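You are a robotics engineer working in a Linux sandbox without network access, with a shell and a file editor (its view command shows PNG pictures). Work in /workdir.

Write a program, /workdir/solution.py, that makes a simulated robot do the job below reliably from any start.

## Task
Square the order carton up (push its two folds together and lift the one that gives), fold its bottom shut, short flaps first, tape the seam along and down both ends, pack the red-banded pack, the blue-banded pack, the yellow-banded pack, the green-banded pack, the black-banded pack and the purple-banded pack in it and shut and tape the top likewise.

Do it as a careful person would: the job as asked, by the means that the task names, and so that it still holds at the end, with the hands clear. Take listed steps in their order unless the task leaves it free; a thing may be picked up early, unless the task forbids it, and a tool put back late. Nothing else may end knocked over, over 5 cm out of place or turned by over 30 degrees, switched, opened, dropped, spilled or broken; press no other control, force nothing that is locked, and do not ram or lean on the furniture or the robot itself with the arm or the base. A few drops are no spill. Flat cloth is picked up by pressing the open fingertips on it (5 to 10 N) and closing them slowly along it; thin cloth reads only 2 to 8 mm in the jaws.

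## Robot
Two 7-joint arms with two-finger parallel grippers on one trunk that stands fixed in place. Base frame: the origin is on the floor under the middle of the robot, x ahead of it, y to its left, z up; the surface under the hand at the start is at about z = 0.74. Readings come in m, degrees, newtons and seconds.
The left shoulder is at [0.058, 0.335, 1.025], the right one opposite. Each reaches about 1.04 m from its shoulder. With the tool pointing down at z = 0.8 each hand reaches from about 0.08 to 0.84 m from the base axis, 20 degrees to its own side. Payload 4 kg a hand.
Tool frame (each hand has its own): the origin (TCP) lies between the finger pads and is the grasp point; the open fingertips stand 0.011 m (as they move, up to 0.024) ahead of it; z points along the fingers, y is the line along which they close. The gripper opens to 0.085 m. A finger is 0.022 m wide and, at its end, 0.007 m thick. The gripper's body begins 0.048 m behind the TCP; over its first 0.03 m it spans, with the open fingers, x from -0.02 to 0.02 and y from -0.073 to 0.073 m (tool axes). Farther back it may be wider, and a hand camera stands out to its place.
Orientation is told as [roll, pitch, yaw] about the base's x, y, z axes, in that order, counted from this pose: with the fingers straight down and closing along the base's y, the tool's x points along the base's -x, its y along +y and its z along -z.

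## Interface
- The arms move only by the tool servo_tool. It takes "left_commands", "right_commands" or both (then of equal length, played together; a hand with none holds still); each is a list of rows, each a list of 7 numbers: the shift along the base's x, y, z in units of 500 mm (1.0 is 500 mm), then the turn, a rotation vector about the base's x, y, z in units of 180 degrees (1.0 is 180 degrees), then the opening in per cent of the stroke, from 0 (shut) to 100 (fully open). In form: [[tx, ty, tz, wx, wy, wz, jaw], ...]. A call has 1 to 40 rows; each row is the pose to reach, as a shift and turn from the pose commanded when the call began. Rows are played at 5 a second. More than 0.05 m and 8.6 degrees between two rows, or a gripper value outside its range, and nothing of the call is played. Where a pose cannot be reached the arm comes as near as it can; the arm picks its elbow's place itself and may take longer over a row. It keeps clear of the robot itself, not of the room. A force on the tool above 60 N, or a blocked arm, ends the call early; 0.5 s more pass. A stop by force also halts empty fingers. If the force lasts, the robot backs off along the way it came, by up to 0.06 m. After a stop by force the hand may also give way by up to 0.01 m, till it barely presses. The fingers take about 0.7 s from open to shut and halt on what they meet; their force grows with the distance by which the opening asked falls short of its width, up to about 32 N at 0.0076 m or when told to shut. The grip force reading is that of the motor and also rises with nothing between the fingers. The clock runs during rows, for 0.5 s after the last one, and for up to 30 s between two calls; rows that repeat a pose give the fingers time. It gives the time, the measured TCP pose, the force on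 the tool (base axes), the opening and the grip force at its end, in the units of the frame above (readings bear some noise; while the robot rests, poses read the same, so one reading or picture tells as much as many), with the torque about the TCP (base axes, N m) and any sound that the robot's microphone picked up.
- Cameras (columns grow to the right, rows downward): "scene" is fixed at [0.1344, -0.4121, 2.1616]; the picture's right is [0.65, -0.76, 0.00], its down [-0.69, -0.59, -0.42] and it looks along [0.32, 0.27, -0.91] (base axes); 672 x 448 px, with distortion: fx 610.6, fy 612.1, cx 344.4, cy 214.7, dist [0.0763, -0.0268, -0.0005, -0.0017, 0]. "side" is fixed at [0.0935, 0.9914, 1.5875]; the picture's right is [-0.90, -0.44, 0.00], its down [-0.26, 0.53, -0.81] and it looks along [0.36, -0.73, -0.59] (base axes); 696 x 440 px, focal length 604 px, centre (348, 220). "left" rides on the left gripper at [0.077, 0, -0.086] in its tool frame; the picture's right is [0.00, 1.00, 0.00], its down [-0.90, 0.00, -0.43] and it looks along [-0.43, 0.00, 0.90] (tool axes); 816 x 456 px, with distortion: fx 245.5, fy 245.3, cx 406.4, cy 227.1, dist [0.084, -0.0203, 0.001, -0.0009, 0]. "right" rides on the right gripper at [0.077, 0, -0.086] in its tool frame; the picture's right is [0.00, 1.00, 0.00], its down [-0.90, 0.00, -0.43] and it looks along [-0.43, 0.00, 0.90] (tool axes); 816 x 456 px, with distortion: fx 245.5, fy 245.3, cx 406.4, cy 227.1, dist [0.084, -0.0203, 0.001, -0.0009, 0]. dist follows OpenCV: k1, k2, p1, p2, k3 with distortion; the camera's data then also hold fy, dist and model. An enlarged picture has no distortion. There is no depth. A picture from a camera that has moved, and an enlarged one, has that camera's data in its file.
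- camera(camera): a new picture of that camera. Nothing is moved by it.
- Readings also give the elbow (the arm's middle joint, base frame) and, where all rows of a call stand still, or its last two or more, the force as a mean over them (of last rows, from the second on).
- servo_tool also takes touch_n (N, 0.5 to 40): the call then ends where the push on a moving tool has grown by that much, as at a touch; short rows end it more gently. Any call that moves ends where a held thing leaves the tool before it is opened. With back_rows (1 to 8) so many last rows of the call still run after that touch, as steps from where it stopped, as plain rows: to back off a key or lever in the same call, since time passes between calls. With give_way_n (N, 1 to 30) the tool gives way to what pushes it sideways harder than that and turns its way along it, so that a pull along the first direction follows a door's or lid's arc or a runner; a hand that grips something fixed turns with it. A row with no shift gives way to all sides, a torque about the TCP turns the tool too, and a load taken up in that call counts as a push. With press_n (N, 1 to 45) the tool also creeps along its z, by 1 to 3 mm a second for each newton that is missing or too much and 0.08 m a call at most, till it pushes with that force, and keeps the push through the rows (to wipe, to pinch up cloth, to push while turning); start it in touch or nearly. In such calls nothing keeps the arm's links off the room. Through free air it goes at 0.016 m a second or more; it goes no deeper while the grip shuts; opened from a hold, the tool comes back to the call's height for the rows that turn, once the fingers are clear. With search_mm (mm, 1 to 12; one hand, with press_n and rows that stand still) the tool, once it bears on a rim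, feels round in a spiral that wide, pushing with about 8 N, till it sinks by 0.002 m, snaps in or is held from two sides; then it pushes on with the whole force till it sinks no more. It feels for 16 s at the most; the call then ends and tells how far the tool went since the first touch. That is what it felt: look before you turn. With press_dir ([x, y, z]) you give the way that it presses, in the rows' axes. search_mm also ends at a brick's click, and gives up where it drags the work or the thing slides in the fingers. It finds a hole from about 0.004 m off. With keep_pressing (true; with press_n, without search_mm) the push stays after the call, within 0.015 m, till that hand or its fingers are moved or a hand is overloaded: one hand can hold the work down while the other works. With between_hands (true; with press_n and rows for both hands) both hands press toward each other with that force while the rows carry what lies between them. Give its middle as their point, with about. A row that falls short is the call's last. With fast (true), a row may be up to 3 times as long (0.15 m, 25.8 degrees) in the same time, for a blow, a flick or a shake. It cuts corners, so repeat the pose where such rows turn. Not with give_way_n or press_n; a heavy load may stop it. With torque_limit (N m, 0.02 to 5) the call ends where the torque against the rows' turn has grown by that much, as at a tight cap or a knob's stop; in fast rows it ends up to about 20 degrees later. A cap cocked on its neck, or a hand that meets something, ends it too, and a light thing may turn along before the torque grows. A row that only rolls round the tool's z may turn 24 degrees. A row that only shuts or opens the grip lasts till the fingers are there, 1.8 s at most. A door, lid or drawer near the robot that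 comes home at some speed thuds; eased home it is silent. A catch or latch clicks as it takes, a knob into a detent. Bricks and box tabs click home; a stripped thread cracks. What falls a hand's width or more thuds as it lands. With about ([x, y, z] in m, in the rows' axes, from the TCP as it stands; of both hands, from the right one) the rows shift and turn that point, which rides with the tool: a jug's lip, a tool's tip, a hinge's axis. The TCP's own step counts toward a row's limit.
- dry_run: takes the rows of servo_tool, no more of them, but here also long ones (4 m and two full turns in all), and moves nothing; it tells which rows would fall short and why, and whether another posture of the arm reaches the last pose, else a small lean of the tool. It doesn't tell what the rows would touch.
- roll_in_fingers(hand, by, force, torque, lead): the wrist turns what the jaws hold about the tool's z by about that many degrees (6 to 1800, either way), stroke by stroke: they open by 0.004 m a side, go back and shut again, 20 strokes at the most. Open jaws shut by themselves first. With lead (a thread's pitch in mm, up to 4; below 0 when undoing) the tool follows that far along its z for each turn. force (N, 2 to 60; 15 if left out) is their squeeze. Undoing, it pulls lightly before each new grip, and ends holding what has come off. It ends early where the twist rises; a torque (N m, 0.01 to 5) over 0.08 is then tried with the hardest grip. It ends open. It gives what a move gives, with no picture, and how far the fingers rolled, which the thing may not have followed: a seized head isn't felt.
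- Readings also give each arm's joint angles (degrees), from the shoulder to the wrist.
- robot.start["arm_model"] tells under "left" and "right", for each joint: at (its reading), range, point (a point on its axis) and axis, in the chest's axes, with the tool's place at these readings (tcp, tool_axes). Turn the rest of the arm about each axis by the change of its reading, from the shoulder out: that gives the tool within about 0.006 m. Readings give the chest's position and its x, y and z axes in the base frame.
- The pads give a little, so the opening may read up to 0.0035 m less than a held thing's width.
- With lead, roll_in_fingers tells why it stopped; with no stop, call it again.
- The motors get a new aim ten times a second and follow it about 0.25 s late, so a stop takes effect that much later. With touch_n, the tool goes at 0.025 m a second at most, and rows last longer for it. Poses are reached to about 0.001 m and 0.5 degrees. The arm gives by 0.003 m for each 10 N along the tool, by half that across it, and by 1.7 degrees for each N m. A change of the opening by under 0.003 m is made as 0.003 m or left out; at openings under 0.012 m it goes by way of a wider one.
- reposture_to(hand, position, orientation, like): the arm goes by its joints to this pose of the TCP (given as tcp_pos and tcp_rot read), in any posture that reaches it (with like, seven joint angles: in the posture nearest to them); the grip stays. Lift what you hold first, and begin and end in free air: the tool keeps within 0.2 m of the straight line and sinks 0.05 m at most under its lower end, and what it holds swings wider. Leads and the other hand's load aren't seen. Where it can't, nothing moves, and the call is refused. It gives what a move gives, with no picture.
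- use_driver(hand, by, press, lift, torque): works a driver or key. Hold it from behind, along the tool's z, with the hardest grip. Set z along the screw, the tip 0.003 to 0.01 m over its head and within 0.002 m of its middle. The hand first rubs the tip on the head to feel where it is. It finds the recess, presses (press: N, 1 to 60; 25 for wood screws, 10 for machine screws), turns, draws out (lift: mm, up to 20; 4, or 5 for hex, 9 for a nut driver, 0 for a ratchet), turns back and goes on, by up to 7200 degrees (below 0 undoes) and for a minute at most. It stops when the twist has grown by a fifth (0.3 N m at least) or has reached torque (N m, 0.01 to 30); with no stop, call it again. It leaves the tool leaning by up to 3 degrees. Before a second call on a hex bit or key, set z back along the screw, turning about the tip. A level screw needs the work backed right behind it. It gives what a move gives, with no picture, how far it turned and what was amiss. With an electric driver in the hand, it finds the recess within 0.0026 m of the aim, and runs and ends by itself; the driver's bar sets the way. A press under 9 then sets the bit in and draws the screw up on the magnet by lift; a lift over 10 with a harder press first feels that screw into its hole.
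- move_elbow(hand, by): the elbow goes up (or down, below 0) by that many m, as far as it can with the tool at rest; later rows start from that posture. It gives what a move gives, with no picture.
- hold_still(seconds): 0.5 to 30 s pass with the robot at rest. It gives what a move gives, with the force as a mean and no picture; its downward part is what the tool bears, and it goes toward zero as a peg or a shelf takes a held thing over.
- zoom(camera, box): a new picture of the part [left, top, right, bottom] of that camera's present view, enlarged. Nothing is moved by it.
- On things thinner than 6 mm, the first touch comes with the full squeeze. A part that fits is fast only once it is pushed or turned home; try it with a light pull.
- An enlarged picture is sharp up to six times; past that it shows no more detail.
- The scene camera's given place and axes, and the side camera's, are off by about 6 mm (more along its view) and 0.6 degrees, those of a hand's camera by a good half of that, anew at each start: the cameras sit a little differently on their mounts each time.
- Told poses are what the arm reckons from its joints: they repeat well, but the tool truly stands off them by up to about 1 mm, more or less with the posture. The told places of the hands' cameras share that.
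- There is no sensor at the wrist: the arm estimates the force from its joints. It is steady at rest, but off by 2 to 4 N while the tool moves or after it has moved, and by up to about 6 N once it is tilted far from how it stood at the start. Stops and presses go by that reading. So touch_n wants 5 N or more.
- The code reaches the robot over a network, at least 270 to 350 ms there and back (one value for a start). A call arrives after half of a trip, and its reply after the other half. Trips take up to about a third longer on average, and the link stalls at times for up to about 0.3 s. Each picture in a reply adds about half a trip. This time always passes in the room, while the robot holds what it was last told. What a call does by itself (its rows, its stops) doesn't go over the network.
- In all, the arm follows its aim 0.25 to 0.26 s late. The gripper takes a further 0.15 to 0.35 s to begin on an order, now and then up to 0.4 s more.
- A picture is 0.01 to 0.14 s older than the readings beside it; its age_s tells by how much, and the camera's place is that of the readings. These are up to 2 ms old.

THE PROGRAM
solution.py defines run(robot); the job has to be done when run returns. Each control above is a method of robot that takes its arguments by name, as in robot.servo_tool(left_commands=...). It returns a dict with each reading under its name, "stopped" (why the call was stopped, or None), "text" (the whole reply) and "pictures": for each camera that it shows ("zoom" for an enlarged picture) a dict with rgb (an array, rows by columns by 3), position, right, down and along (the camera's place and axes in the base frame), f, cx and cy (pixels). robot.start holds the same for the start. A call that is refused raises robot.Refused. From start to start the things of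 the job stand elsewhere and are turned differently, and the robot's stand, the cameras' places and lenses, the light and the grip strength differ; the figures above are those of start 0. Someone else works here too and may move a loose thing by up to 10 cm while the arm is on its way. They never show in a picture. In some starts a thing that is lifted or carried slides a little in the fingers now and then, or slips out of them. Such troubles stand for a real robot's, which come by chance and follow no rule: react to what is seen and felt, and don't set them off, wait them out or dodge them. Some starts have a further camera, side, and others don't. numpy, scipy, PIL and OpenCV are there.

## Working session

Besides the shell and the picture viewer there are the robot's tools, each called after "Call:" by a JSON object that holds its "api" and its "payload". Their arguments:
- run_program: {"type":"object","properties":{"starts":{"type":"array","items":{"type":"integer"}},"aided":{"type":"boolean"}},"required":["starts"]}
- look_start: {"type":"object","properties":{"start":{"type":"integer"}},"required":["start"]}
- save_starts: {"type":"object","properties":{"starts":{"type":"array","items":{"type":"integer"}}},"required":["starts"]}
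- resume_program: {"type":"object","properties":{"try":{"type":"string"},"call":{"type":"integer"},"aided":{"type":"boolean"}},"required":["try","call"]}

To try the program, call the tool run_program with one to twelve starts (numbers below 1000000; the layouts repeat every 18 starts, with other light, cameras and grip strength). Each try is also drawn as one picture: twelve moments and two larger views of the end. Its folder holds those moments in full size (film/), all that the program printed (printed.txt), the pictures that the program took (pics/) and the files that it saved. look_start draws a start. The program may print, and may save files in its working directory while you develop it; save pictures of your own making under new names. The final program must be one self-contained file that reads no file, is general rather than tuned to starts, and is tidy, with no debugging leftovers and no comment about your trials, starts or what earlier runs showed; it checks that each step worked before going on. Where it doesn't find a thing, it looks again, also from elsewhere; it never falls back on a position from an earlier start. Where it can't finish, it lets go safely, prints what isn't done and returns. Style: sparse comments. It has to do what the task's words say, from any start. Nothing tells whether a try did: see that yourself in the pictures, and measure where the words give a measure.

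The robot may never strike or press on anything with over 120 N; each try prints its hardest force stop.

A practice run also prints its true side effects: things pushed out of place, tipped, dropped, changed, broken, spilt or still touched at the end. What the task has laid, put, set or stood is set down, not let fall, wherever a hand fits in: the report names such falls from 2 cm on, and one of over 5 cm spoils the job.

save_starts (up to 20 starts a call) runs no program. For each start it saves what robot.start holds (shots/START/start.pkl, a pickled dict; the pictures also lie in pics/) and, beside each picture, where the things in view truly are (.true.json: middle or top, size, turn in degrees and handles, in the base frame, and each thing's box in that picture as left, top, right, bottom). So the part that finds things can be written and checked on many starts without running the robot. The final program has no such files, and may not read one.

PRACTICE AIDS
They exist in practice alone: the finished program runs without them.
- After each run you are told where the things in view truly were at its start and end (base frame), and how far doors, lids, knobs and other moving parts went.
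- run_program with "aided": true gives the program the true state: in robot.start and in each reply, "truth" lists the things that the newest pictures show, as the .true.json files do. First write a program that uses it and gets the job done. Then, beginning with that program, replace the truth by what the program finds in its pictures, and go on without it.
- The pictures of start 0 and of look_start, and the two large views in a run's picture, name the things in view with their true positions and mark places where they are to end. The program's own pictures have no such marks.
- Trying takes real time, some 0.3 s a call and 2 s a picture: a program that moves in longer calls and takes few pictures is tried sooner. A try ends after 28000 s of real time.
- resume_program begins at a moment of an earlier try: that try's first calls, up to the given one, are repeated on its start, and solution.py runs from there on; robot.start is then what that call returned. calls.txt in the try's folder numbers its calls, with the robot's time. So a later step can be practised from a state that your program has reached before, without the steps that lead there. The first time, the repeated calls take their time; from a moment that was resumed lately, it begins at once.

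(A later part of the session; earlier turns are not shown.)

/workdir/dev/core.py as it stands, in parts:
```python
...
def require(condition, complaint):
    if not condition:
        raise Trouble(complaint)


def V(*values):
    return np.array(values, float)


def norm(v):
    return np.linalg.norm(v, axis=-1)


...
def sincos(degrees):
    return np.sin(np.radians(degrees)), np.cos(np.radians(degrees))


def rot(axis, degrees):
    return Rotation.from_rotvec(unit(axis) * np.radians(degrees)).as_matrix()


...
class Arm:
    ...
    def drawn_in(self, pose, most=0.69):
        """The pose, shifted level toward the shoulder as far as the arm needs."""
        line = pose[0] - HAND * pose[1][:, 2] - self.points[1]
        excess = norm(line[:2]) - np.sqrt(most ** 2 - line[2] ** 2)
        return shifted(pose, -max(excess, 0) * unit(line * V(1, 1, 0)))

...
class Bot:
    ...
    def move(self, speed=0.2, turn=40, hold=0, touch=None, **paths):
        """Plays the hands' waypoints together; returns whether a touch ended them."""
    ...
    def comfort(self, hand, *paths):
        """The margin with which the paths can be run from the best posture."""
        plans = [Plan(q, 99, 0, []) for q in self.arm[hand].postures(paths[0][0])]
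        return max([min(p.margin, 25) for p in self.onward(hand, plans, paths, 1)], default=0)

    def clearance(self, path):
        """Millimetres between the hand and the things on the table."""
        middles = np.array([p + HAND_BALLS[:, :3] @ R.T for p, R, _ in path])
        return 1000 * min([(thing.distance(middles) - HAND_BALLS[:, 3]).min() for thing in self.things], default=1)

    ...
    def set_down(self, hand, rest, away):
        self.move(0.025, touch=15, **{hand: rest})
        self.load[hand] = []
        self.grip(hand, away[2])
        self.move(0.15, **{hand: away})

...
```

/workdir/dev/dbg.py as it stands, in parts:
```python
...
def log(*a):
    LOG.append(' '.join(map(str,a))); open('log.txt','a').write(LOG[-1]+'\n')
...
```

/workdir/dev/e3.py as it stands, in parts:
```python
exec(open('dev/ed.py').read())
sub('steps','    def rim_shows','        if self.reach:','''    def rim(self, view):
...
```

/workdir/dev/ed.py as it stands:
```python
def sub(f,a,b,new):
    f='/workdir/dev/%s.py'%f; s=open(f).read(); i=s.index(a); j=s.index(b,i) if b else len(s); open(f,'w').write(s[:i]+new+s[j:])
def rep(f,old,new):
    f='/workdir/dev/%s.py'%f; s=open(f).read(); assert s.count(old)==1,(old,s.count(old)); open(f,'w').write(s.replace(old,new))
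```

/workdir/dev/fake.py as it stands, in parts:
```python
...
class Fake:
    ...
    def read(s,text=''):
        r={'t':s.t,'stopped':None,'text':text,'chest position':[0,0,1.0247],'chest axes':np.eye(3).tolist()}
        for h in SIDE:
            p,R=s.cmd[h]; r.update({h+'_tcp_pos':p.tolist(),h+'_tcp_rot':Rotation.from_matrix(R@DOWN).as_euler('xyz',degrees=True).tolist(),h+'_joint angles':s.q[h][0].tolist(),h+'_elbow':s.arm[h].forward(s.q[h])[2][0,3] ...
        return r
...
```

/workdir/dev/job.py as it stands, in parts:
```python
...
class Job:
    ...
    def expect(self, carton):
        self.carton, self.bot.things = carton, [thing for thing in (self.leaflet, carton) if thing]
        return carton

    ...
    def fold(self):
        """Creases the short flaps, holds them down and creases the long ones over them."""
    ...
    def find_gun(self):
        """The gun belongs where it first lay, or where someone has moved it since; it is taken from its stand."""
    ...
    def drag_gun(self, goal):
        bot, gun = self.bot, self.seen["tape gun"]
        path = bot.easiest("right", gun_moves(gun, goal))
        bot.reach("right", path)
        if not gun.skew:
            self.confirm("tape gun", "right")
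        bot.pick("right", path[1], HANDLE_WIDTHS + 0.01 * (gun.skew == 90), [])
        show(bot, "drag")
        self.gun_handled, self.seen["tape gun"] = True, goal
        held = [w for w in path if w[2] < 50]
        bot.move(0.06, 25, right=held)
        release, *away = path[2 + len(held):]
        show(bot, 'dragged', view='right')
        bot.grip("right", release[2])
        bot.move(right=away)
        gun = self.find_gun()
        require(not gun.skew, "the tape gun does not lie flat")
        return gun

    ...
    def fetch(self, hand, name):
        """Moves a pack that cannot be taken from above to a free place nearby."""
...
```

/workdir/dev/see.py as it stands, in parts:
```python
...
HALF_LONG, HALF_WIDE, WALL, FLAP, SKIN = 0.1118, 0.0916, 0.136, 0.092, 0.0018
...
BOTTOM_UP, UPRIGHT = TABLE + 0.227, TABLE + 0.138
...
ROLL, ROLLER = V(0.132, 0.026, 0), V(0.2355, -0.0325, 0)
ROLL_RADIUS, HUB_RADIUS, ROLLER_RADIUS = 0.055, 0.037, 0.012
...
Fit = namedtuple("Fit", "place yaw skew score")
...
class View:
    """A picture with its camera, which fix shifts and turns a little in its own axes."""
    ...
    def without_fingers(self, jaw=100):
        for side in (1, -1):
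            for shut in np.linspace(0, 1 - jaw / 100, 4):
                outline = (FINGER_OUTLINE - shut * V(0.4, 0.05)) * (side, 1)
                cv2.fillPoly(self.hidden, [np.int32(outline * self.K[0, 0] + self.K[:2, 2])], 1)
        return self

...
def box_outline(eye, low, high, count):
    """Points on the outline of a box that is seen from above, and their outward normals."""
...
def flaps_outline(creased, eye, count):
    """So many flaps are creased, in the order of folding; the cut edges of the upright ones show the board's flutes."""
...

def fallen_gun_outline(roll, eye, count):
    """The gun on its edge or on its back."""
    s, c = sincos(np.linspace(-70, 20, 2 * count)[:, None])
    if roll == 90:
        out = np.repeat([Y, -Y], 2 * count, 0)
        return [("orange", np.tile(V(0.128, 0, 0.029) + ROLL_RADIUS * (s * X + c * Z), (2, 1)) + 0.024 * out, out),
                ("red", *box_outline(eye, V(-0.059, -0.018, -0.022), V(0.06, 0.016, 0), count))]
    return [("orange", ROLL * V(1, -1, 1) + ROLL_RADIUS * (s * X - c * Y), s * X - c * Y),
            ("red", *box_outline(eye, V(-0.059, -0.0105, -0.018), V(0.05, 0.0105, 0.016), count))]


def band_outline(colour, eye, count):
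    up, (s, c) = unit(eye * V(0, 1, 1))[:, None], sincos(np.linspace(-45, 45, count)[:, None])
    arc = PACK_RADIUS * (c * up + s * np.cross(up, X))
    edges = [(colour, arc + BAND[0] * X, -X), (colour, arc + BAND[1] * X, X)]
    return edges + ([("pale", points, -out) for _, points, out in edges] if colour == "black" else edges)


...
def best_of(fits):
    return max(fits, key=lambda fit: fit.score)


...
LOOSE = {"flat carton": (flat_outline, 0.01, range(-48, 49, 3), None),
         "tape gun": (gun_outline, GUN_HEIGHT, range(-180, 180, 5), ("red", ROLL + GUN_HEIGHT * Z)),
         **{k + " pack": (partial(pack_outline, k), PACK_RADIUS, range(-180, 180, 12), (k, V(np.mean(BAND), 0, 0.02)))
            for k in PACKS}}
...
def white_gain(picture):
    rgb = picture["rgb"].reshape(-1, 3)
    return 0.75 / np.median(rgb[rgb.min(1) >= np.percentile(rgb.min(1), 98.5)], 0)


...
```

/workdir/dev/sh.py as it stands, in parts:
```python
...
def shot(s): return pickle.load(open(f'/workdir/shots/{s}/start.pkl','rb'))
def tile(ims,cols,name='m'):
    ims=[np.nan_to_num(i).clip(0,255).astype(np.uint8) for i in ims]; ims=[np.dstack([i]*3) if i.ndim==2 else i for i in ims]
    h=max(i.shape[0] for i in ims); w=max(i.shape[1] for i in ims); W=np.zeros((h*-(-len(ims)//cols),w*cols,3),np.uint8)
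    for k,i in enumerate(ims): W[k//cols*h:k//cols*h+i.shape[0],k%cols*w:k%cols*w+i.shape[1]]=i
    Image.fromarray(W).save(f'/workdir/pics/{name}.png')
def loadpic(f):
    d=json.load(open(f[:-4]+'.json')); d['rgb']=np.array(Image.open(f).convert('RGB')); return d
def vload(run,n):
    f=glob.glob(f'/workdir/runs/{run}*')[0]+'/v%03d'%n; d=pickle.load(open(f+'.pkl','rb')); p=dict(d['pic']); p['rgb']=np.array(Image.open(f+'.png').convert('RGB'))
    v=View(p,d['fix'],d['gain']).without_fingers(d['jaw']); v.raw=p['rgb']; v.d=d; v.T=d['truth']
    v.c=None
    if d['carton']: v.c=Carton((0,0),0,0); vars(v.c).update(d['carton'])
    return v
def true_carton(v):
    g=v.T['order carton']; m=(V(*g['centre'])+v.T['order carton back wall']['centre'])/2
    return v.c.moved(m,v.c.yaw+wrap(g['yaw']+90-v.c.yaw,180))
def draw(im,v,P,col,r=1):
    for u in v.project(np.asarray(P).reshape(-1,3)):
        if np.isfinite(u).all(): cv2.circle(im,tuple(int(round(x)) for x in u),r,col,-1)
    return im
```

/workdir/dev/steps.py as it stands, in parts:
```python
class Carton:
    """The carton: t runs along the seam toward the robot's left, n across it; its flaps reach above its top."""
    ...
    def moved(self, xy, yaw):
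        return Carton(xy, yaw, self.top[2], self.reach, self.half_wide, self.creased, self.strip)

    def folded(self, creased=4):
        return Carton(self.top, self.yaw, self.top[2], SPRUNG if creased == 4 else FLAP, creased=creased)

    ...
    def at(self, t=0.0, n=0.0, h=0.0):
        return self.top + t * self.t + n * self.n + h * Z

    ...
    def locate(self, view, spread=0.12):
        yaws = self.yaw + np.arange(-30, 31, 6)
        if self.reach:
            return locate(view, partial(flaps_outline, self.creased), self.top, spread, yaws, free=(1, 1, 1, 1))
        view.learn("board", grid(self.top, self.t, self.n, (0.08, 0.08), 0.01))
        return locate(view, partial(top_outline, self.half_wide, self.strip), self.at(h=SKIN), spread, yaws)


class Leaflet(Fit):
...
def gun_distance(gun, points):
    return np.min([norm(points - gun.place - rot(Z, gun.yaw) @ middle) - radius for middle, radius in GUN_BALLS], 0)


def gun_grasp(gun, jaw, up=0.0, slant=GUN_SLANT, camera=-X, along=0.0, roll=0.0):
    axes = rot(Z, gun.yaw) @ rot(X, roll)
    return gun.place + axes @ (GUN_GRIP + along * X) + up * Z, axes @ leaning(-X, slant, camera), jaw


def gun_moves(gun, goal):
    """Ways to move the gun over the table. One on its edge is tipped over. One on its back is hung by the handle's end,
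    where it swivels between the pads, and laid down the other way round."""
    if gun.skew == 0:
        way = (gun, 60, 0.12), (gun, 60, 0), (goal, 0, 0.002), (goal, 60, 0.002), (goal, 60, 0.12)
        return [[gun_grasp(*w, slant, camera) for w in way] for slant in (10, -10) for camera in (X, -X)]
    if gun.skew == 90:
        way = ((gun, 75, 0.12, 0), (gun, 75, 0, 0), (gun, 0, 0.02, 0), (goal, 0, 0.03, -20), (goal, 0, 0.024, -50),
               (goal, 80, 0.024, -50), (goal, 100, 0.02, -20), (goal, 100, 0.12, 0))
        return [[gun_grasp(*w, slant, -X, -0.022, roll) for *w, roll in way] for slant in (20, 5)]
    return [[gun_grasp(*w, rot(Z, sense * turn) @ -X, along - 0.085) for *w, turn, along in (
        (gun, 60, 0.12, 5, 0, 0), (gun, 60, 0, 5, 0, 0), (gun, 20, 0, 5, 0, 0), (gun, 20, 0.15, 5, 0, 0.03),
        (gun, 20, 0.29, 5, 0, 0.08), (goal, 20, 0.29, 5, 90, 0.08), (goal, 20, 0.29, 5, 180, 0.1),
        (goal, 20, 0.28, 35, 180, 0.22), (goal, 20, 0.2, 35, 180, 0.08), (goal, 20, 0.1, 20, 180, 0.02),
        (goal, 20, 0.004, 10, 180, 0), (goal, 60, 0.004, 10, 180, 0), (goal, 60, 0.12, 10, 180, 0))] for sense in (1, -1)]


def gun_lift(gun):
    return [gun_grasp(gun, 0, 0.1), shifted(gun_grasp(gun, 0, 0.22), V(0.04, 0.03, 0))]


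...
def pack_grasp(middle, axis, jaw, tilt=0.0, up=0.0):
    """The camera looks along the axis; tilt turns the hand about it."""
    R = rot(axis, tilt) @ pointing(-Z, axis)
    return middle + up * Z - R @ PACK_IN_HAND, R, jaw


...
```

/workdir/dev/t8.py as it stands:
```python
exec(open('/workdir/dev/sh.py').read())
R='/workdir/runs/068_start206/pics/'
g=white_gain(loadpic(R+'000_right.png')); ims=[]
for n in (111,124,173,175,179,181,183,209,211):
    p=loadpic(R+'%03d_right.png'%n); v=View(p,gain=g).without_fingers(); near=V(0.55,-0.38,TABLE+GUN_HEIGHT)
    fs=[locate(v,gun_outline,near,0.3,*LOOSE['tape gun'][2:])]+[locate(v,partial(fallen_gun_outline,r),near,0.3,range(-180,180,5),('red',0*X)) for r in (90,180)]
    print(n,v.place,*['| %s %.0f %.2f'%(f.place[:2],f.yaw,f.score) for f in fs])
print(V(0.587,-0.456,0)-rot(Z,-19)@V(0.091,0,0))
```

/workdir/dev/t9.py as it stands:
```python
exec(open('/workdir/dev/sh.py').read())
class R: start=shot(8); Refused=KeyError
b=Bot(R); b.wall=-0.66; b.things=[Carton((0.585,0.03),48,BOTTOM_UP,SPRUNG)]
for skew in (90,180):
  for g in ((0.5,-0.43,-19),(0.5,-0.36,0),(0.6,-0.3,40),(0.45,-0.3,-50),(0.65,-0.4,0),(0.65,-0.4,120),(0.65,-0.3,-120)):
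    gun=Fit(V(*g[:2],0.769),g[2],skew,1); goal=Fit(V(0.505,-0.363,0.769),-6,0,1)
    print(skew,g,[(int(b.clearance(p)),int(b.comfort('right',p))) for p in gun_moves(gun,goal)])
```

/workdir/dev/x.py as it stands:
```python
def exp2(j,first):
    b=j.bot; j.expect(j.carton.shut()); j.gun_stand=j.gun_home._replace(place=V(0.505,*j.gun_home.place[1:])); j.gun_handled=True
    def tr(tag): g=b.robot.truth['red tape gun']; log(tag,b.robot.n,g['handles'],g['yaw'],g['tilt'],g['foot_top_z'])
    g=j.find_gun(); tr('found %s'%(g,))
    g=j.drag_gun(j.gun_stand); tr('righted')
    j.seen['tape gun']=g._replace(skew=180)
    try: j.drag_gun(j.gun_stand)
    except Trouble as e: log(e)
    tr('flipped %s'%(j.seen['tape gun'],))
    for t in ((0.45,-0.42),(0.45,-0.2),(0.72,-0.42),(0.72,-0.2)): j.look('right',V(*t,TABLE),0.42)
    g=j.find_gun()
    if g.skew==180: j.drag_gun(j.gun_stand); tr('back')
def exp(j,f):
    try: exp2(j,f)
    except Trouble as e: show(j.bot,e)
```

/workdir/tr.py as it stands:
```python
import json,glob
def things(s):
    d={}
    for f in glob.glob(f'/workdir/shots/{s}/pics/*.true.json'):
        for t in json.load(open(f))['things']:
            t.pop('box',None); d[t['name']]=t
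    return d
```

```bash
cd /workdir && tail -n +8 runs/073_start206/log.txt | cut -c1-170
```

```text
  elbow right 0.017 [-36  28 -36 102  25  47 -31]
drag #96 | l [ 420  340 1060] F[-1.  -1.1 -0.4] w85 | r [ 532 -437  771] F[-0.1  1.7  0.2] w34
    moved #97 red tape [0.587, -0.351, 0.804] 5.0 40
dragged #98 | l [ 420  340 1060] F[-0.9 -0.4  0.4] w85 | r [ 528 -363  795] F[-0.2  3.7 -4.4] w34
    moved #99 red tape [0.585, -0.339, 0.769] 20.0 0
   see #102 l:gun [ 0.499 -0.39 ] 20/0.0 (57) err [-3.5 -2.7] 0.5
righted 102 [[0.503, -0.387, 0.769]] 20.0 0 [0.74, 0.798]
drag #106 | l [ 420  340 1060] F[-0.9 -0.6 -1.4] w85 | r [ 462 -404  771] F[0.1 1.6 1.8] w22
    moved #108 red tape [0.66, -0.381, 0.866] 0.0 132
    moved #109 red tape [0.58, -0.372, 0.769] 3.0 179
  #109 servo stopped in row 17 (right hand): the held thing left the tool
dragged #111 | l [ 420  340 1061] F[ 0.2 -2.5  1. ] w85 | r [ 472 -361  801] F[-4.4  1.  54.4] w18
   see #115 l:gun [ 0.485 -0.319] -51/0.0 (4) err [ 1. 40.] -53.7
   see #115 l:gun [ 0.482 -0.365] -12/0.0 (13) err [-2.  -5.7] -14.7
   see #115 l:gun [ 0.49 -0.36] 1/0.0 (40) err [ 6.5 -1. ] -2.1
  elbow right -0.064 [-48  40 -69 105  48  57 -39]
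   see #118 l:gun [ 0.656 -0.417] 155/0.0 (9) err [171.9 -58. ] 152.4
   see #118 l:gun [ 0.482 -0.371] -20/0.0 (18) err [ -1.7 -12.2] -22.8
   see #118 l:gun [ 0.483 -0.361] 3/0.0 (64) err [-0.6 -1.6] -0.1
   see #120 l:gun [ 0.484 -0.386] -30/0.0 (5) err [  0.2 -26.5] -32.9
   see #120 l:gun [ 0.482 -0.353] 3/0.0 (10) err [-2.4  5.7] 0.1
   see #120 l:gun [ 0.49 -0.36] 0/0.0 (53) err [ 5.8 -0.8] -2.8
the tape gun does not lie flat
flipped Fit(place=array([ 0.4898, -0.3598,  0.769 ]), yaw=np.float64(0.1999999999999999), skew=180, score=np.float64(0.5355337932705879)) 120 [[0.484, -0.359, 0.761]] 3.0
  elbow right -0.042 [ -84   39 -112  105   41   83  -32]
   see #131 l:gun [ 0.601 -0.402] 162/0.0 (5) err [116.8 -43.3] 159.0
   see #131 l:gun [ 0.483 -0.355] -177/0.0 (9) err [-1.4  3.9] -179.6
   see #131 l:gun [ 0.49 -0.36] 0/0.0 (47) err [ 6.  -0.7] -2.7
  elbow right 0.082 [-20  21 -20 108  10  42  -6]
  elbow right -0.014 [  28   23   44  116  -25   44 -149]
drag #138 | l [ 421  339 1060] F[-0.1 -1.6 -0.8] w85 | r [ 450 -360  771] F[-0.7  2.6  2.2] w22
    moved #140 red tape [0.671, -0.35, 0.89] -4.0 72
    moved #141 red tape [0.598, -0.348, 0.773] -1.0 6
dragged #142 | l [ 420  339 1060] F[-2.7 -1.4  0.4] w85 | r [ 466 -363  782] F[-1.2  0.7 12.6] w22
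   see #146 l:gun [ 0.497 -0.364] -1/0.0 (60) err [-3.7 -0.4] 0.3
back 146 [[0.501, -0.364, 0.769]] -1.0 0 [0.74, 0.798]
```

```bash
cd /workdir; ls runs/073_start206/v*.png | tr '\n' ' '; ./pv 073_start206 0.7 3 v115 v118 v120 v122 v124 v127
```

```text
runs/073_start206/v089.png runs/073_start206/v091.png runs/073_start206/v098.png runs/073_start206/v102.png runs/073_start206/v111.png runs/073_start206/v115.png runs/073_start206/v118.png runs/073_start206/v120.png runs/073_start206/v122.png runs/073_start206/v125.png runs/073_start206/v127.png runs/073_start206/v129.png runs/073_start206/v131.png runs/073_start206/v142.png runs/073_start206/v146.png Traceback (most recent call last):
  File "/workdir/./pv", line 7, in <module>
    f=(glob.glob(f'/workdir/runs/{run}/pics/{n}*.png')+glob.glob(f'/workdir/runs/{run}/{n}*.png'))[0]
      ~~~~~~~~~~~~~~~~~~~~~~~~~~~~~~~~~~~~~~~~~~~~~~~~~~~~~~~~~~~~~~~~~~~~~~~~~~~~~~~~~~~~~~~~~~~~^^^
IndexError: list index out of range
```

View /workdir/pics/m.png

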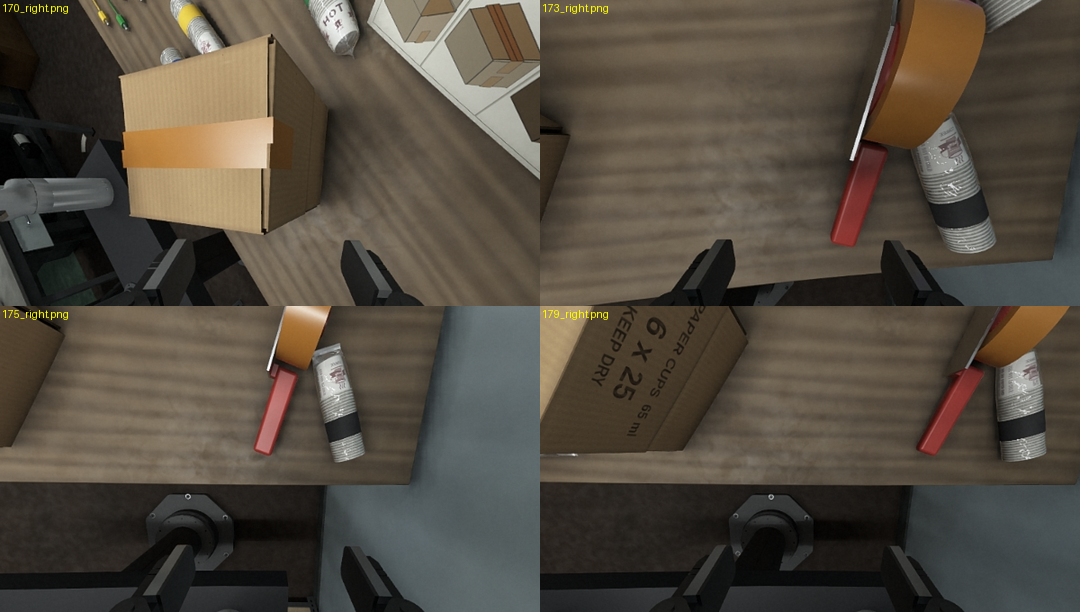

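```bash
cd /workdir && ./pv 073_start206 0.7 3 v115 v118 v122 v125 v127 v146
```

```text
(no output)
```

View /workdir/pics/m.png

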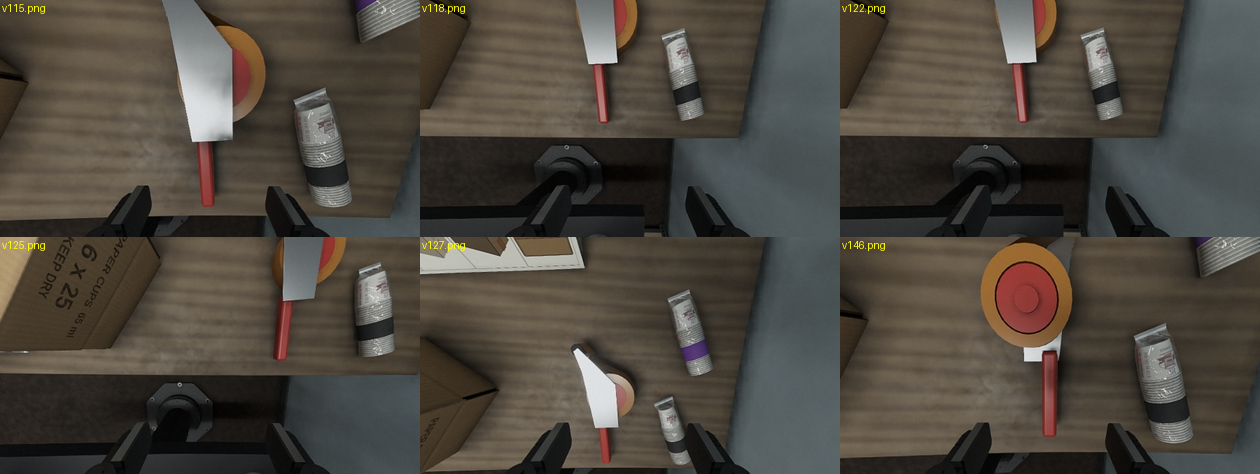

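```bash
cd /workdir && python3 - <<'E'
exec(open('dev/ed.py').read())
sub('see','def fallen_gun_outline','def band_outline','''def fallen_gun_outline(roll, eye, count):
    """The gun on its edge or on its back."""
    s, c = sincos(np.linspace(-70, 20 if roll == 90 else 70, 2 * count)[:, None])
    if roll == 90:
        out = np.repeat([Y, -Y], 2 * count, 0)
        return [("orange", np.tile(V(0.128, 0, 0.029) + ROLL_RADIUS * (s * X + c * Z), (2, 1)) + 0.024 * out, out),
                ("red", *box_outline(eye, V(-0.052, -0.017, -0.024), V(0.06, 0.017, -0.003), count))]
    out = s * X - c * Y
    return [("orange", ROLL * V(1, -1, 1) + 0.014 * Z + ROLL_RADIUS * out, out),
            ("red", *box_outline(eye, V(-0.056, -0.0105, -0.025), V(0.055, 0.0105, 0.009), count))]


''')
sub('steps','def gun_moves','def gun_lift','''def gun_moves(gun, goal):
    """Ways to move the gun over the table. One on its edge is tipped over. One on its back is hung by the handle's end,
    where it swivels between the pads, and laid down the other way round."""
    if gun.skew == 0:
        way = (gun, 60, 0.12), (gun, 60, 0), (goal, 0, 0.002), (goal, 0, 0.001), (goal, 60, 0.12)
        return [[gun_grasp(*w, slant, camera) for w in way] for slant in (10, -10) for camera in (X, -X)]
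    if gun.skew == 90:
        goal = goal._replace(yaw=goal.yaw - 10)
        way = ((gun, 75, 0.12, 0), (gun, 75, 0, 0), (gun, 0, 0.02, 0), (goal, 0, 0.03, -45), (goal, 0, 0.024, -50),
               (goal, 80, 0.024, -50), (goal, 100, 0.02, -20), (goal, 100, 0.12, 0))
        return [[gun_grasp(*w, slant, -X, -0.022, roll) for *w, roll in way] for slant in (20, 5)]
    way = ((gun, 60, 0.12, 5, 0, 0), (gun, 60, -0.004, 5, 0, 0), (gun, 15, 0, 5, 0, 0), (gun, 15, 0.15, 5, 0, 0.03),
           (gun, 15, 0.29, 5, 0, 0.08), (goal, 15, 0.29, 5, 90, 0.08), (goal, 15, 0.29, 5, 180, 0.1),
           (goal, 15, 0.28, 35, 180, 0.18), (goal, 15, 0.2, 45, 180, 0.06), (goal, 15, 0.1, 45, 180, 0.01),
           (goal, 15, 0.03, 40, 180, 0), (goal, 15, 0, 40, 180, 0), (goal, 60, 0.12, 30, 180, 0))
    return [[gun_grasp(*w, rot(Z, sense * turn) @ -X, along - 0.08) for *w, turn, along in way] for sense in (1, -1)]


''')
sub('job','        held = [w for','        gun = self.find_gun()\n        require(not','''        *carry, rest = [w for w in path if w[2] < 50]
        away = path[3 + len(carry):]
        bot.move(0.06, 25, right=carry)
        bot.set_down("right", rest, away[0])
        bot.move(right=away)
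''')
E
cat >> dev/t8.py <<'E'
for n in (89,91,102,115,118,120,122,125,127,129,131,146):
    v=vload('073_start206',n); t=v.T['red tape gun']
    fs=[locate(v,gun_outline,near,0.3,*LOOSE['tape gun'][2:])]+[locate(v,partial(fallen_gun_outline,r),near,0.3,range(-180,180,5),('red',0*X)) for r in (90,180)]
    f=best_of(fs); print(n,t['tilt'],*['%.2f'%f.score for f in fs],(1000*(f.place-t['handles'][0]))[:2].round(),round(f.yaw-t['yaw']))
E
python3 dev/t8.py | cut -c1-4,28-; python3 dev/t9.py | tail -7
```

```text
111 | [ 0.505 -0.363] -6 0.70 | [ 0.521 -0.376] 0 0.24 | [ 0.506 -0.357] 10 0.46
124 | [ 0.5   -0.369] -6 0.51 | [ 0.546 -0.378] -7 0.21 | [ 0.538 -0.386] 19 0.31
173 | [ 0.661 -0.483] 154 0.18 | [ 0.498 -0.424] -18 0.75 | [ 0.508 -0.422] -14 0.46
175 | [ 0.435 -0.357] -59 0.08 | [ 0.492 -0.425] -21 0.70 | [ 0.5   -0.411] -5 0.25
179 | [ 0.5   -0.418] -21 0.21 | [ 0.493 -0.422] -18 0.62 | [ 0.51  -0.427] -14 0.54
181 | [ 0.494 -0.416] -21 0.10 | [ 0.501 -0.426] -19 0.70 | [ 0.514 -0.42 ] -7 0.33
183 | [ 0.495 -0.453] -4 0.30 | [ 0.552 -0.446] -19 0.09 | [ 0.593 -0.462] 154 0.09
209 | [ 0.416 -0.373] -40 0.09 | [ 0.509 -0.43 ] -20 0.72 | [ 0.511 -0.416] -5 0.31
211 | [ 0.405 -0.4  ] -21 0.08 | [ 0.492 -0.425] -21 0.71 | [ 0.499 -0.411] -5 0.26
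[ 0.
89 91.] 1
91 90.] -1
102 3.] 1
115  -1.] -1
118  -1.] -1
120  -1.] -1
122  -1.] -1
125  -1.] -2
127  -0.] 0
129 . -48.] -197
131  -1.] -1
146 1.] 0
180 (0.5, -0.43, -19) [(200, 0), (191, 0)]
180 (0.5, -0.36, 0) [(197, 0), (191, 0)]
180 (0.6, -0.3, 40) [(108, 0), (108, 0)]
180 (0.45, -0.3, -50) [(164, 0), (164, 0)]
180 (0.65, -0.4, 0) [(200, 0), (191, 0)]
180 (0.65, -0.4, 120) [(200, 0), (191, 0)]
180 (0.65, -0.3, -120) [(79, 0), (79, 0)]
```

```bash
cd /workdir && python3 - <<'E'
exec(open('dev/ed.py').read())
sub('steps','    way = ((gun, 60, 0.12, 5, 0, 0)','    return [[gun_grasp(*w, rot(Z, sense','''    way = ((gun, 60, 0.12, 5, 0, 0), (gun, 60, -0.004, 5, 0, 0), (gun, 20, 0, 5, 0, 0), (gun, 20, 0.15, 5, 0, 0.03),
           (gun, 20, 0.29, 5, 0, 0.08), (goal, 20, 0.29, 5, 90, 0.08), (goal, 20, 0.29, 5, 180, 0.1),
           (goal, 20, 0.28, 35, 180, 0.22), (goal, 20, 0.2, 35, 180, 0.08), (goal, 20, 0.1, 20, 180, 0.02),
           (goal, 20, 0.04, 12, 180, 0), (goal, 20, 0, 10, 180, 0), (goal, 60, 0.12, 10, 180, 0))
''')
E
python3 dev/t8.py | tail -12; python3 dev/t9.py | tail -7
```

```text
89 90 0.20 0.71 0.49 [-4.  1.] 1
91 90 0.07 0.75 0.35 [-3.  0.] -1
102 0 0.57 0.25 0.29 [-3. -3.] 1
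115 176 0.06 0.10 0.54 [-0. -1.] -1
118 176 0.10 0.12 0.57 [-4. -1.] -1
120 176 0.05 0.20 0.65 [-0. -1.] -1
122 176 0.10 0.12 0.57 [-4. -1.] -1
125 176 0.08 0.39 0.79 [ 1. -1.] -2
127 176 0.05 0.11 0.17 [ 2. -0.] 0
129 176 0.07 0.06 0.08 [ 96. -48.] -197
131 176 0.05 0.12 0.60 [-0. -1.] -1
146 0 0.60 0.27 0.27 [-4. -1.] 0
180 (0.5, -0.43, -19) [(200, 17), (191, 13)]
180 (0.5, -0.36, 0) [(197, 18), (191, 14)]
180 (0.6, -0.3, 40) [(108, 18), (108, 0)]
180 (0.45, -0.3, -50) [(164, 0), (164, 24)]
180 (0.65, -0.4, 0) [(200, 16), (191, 6)]
180 (0.65, -0.4, 120) [(200, 25), (191, 25)]
180 (0.65, -0.3, -120) [(79, 25), (79, 25)]
```

```bash
cd /workdir && cat > dev/t10.py <<'E'
exec(open('/workdir/dev/sh.py').read())
import re
out=[]
for d in sorted(glob.glob('/workdir/runs/06[356]_*')):
    L=open(d+'/log.txt').read()
    for n in sorted(set(re.findall(r'see #(\d+) l:gun',L)))[:3]:
        try: v=vload(d.split('/')[-1],int(n))
        except Exception as e: continue
        near=V(*v.T['red tape gun']['handles'][0][:2],0.769)
        fs=[locate(v,gun_outline,near,0.2,*LOOSE['tape gun'][2:])]+[locate(v,partial(fallen_gun_outline,r),near,0.2,range(-180,180,5),('red',0*X)) for r in (90,180)]
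        out.append([f.score for f in fs])
out=np.array(out); print(len(out)); print(np.percentile(out,(0,5,50,95,100),axis=0)); print(out[out[:,0].argsort()[:5]])
E
timeout 550 python3 dev/t10.py
```

```text
71
[[0.571 0.133 0.263]
 [0.578 0.196 0.282]
 [0.631 0.273 0.32 ]
 [0.721 0.309 0.343]
 [0.76  0.386 0.365]]
[[0.571 0.259 0.307]
 [0.573 0.277 0.305]
 [0.574 0.258 0.311]
 [0.577 0.283 0.316]
 [0.578 0.155 0.301]]
```

```bash
cd /workdir && : > dev/x.py; cat > dev/t11.py <<'E'
exec(open('/workdir/dev/sh.py').read()); exec(open('/workdir/dev/job.py').read())
import re
show=lambda *a,**k:None
for d in sorted(glob.glob('/workdir/runs/06[36]_*')):
    import base64,os
    for step,name in ((12,'green pack'),(13,'black pack'),(14,'purple pack')):
        if not os.path.exists(d+'/state%d.txt'%step): continue
        i,n,wall,am,st=pickle.loads(base64.b64decode(open(d+'/state%d.txt'%step).read()))
        s=int(d.split('start')[1])
        class R: start=shot(s%18); Refused=KeyError
        j=Job(R); b=j.bot; b.wall=wall; j.seen={a:Fit(*x) for a,x in st['seen'].items()}; j.spot=st['spot']; j.leaflet=Leaflet(*st['leaflet'])
        c=Carton((0,0),0,0); vars(c).update(st['carton']); j.expect(c)
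        def ok():
            fit=j.seen[name]; axis=rot(Z,fit.yaw)@X
            grasp = [pack_grasp(fit.place, axis, jaw, up=up) for jaw, up in ((82, 0.08), (82, 0), (0, 0.07), (0, 0.27))]
            grasp[-1] = b.arm[hand].drawn_in(grasp[-1])
            return int(1000*gun_distance(j.seen['tape gun'],grasp[1][0])),int(b.clearance(grasp[:3])),int(b.comfort(hand,grasp))
        hand='left' if step==12 else 'right'
        a=ok()
        if a[0]>40 and a[1]>-15 and a[2]>10: continue
        p0=j.seen[name].place
        b.reach=b.pick=b.move=b.lay_back=j.confirm=show
        j.fetch(hand,name); print(s%18,name[:3],'wall %.2f'%wall,p0[:2],a,j.seen[name].place[:2],ok())
E
python3 dev/t11.py; cat runs/068_start201/printed.txt; ./pv 068_start201 0.8 3 393 401 425
```

```text
3 pur wall -0.66 [ 0.85  -0.537] (101, 276, 0) [ 0.605 -0.49 ] (91, 259, 25)
9 gre wall -0.60 [0.819 0.293] (568, 132, 0) [0.605 0.37 ] (621, 129, 25)
9 pur wall -0.60 [ 0.848 -0.456] (101, 45, 0) [ 0.525 -0.45 ] (135, 277, 25)
11 pur wall -0.65 [ 0.812 -0.523] (114, 258, 0) [ 0.645 -0.47 ] (80, 227, 25)
15 gre wall -0.65 [0.782 0.234] (551, 50, 0) [0.605 0.37 ] (698, 140, 25)
15 pur wall -0.65 [ 0.822 -0.549] (100, 262, 0) [ 0.565 -0.27 ] (98, 101, 25)
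7 gre wall -0.51 [0.822 0.461] (588, 61, 0) [0.625 0.37 ] (521, 132, 25)
7 pur wall -0.51 [ 0.896 -0.381] (130, 265, 0) [ 0.605 -0.33 ] (80, 150, 25)
8 gre wall -0.65 [0.773 0.158] (485, 23, 0) [0.605 0.37 ] (680, 126, 25)
10 gre wall -0.55 [0.855 0.37 ] (598, 55, 0) [0.605 0.37 ] (571, 132, 25)
17 gre wall -0.60 [0.801 0.349] (627, 42, 0) [0.605 0.37 ] (644, 132, 25)
the flaps do not lie shut
a pose is out of reach
Done.
```

View /workdir/pics/m.png

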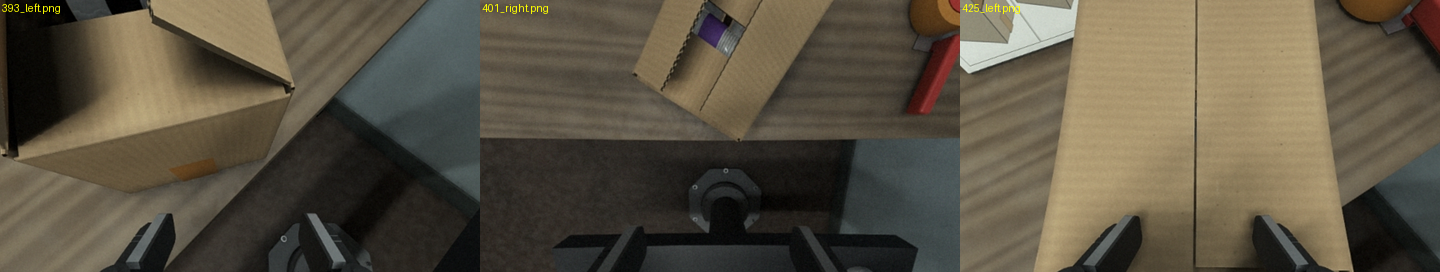

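```bash
cd /workdir && ls runs/068_start201/pics/*.png | tail -14 | xargs -n1 basename | tr '\n' ' '; cat > dev/t12.py <<'E'
exec(open('/workdir/dev/sh.py').read())
R='/workdir/runs/068_start201/pics/'
fs=sorted(glob.glob(R+'*.png')); k=fs.index(R+'393_left.png'); ims=[]
for f in fs[k-4:k+2]:
    h='left' if 'left' in f else 'right'
    p=loadpic(f); v=View(p,gain=white_gain(loadpic(R+'000_%s.png'%h))).without_fingers()
    c=Carton((0.585,0.03),57,UPRIGHT); im=p['rgb'].copy()
    out=[]
    for kk in (0,2,4):
        fit=c.folded(kk).locate(v); out.append('%s %.0f %.2f'%(fit.place[:2],fit.yaw,fit.score))
    cc=c.moved(fit.place,fit.yaw); draw(im,v,[cc.at(a*HALF_LONG,b*HALF_WIDE) for a in (1,-1) for b in (1,-1)],(0,255,0),3)
    print(f[-13:],out); ims.append(cv2.resize(im[:340,108:708],None,fx=.75,fy=.75))
tile(ims,3)
E
python3 dev/t12.py
```

```text
384_right.png 386_right.png 393_left.png 401_right.png 411_right.png 413_left.png 415_right.png 418_right.png 425_left.png 427_right.png 434_left.png 458_left.png 460_right.png 464_right.png /363_left.png ['[0.58  0.024] 56 0.85', '[0.609 0.004] 55 0.53', '[0.566 0.057] 64 0.46']
/369_left.png ['[0.617 0.083] 74 0.23', '[0.508 0.017] 70 0.27', '[ 0.501 -0.091] 87 0.29']
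384_right.png ['[0.46  0.021] 61 0.25', '[ 0.523 -0.067] 57 0.32', '[0.577 0.028] 57 0.64']
386_right.png ['[ 0.429 -0.126] 9 0.00', '[ 0.58  -0.094] 47 0.10', '[ 0.574 -0.101] 57 0.16']
/393_left.png ['[0.503 0.01 ] 34 0.04', '[0.499 0.099] 83 0.14', '[0.566 0.038] 57 0.29']
401_right.png ['[ 0.482 -0.047] 58 0.20', '[ 0.455 -0.021] 92 0.27', '[0.461 0.058] 49 0.40']
```

View /workdir/pics/m.png

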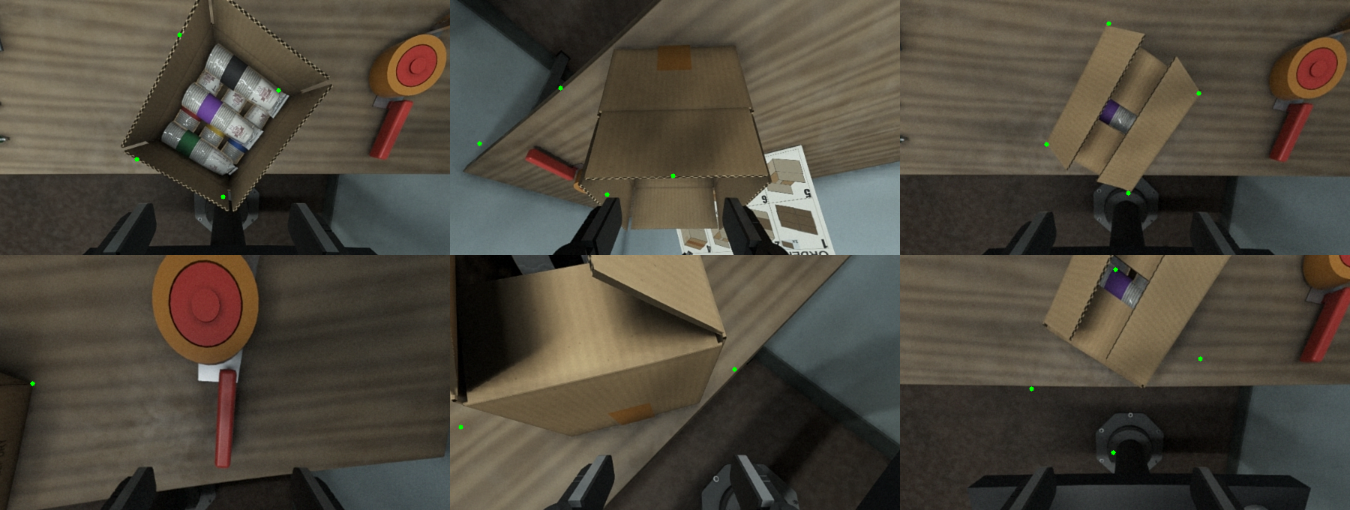

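```bash
cd /workdir; cat > dev/bk.py <<'E'
exec(open('/workdir/dev/sh.py').read())
import re,os
from multiprocessing import Pool
def cases():
    out=[]
    for d in sorted(glob.glob('/workdir/runs/06[3569]_*')):
        if not os.path.exists(d+'/log.txt'): continue
        L=open(d+'/log.txt').read()
        for m in re.finditer(r'== \d+ fold[^=]*?\nfar #\d+.*?see #(\d+) locate',L,re.S): out.append((d.split('/')[-1],int(m.group(1))))
    return out+[('x',0)]
def load(a):
    if a[0]=='x':
        R='/workdir/runs/068_start201/pics/'; p=loadpic(R+'384_right.png'); v=View(p,gain=white_gain(loadpic(R+'000_right.png'))).without_fingers(); v.raw=p['rgb']
        return v,Carton((0.577,0.028),57,UPRIGHT).folded()
    v=vload(*a); return v,true_carton(v).folded()
def one(a):
    v,t=load(a); rng=np.random.default_rng(a[1]); r=[]
    for sd in (0.008,0.05):
        g=t.moved(t.top[:2]+rng.uniform(-sd,sd,2),t.yaw+rng.uniform(-4,4)); f=g.locate(v)
        d=f.place-t.top; r+=[f.score,1000*d@t.t,1000*d@t.n,f.yaw-t.yaw]
    bad=0
    for off in ((.07,0),(-.07,0),(0,.07),(0,-.07),(-.1,.07),(-.1,-.07)):
        f=locate(v,partial(flaps_outline,4),t.top+V(*off,0),0.04,t.yaw+np.arange(-30,31,6),free=(1,1,1,1))
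        if norm(f.place-t.top)>0.02: bad=max(bad,f.score)
    return r+[bad]
if __name__=='__main__':
    C=cases()
    if len(sys.argv)>1:
        ims=[]
        for a in C[::-1][::int(sys.argv[1])]:
            v,t=load(a); im=v.raw.copy()
            for _,p,n in flaps_outline(4,None,6): draw(im,v,t.top+p@np.array([t.n,t.t,Z]),(0,255,0),1)
            ims.append(im[10:280,270:550])
        tile(ims,5); sys.exit()
    with Pool(2) as P: r=np.array(P.map(one,C))
    np.set_printoptions(precision=2); print(len(r)); print(np.percentile(r,(0,5,50,95,100),axis=0))
    for i in np.argsort(r[:,0]-r[:,-1])[:4]: print(C[i],r[i])
E
time python3 dev/bk.py; python3 dev/bk.py 6
```

```text
39
[[  0.48 -73.09 -85.04  -1.65   0.48 -67.85 -70.45  -1.13   0.37]
 [  0.49 -26.88 -70.52  -0.5    0.51  -3.96  -2.15  -0.45   0.39]
 [  0.59   1.19  -0.38   0.2    0.59   1.28  -0.29   0.2    0.48]
 [  0.69  11.26   1.28   0.78   0.69  13.33   1.26   0.74   0.55]
 [  0.7   13.38   1.63  16.74   0.7   17.43   1.8    0.93   0.58]]
('063_start110', 131) [  0.51 -73.09 -70.51  -1.65   0.59  10.42  -0.29   0.18   0.57]
('063_start120', 129) [  0.52 -22.92 -85.04  16.74   0.61  15.     1.17  -0.39   0.54]
('063_start121', 142) [  0.54 -62.58 -70.61  -1.07   0.54 -67.85 -70.45  -1.13   0.54]
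('066_start149', 89) [ 0.52 -1.04  0.12  0.43  0.52 -1.17  0.08  0.35  0.51]
real	0m27.030s
user	0m51.418s
sys	0m0.487s
```

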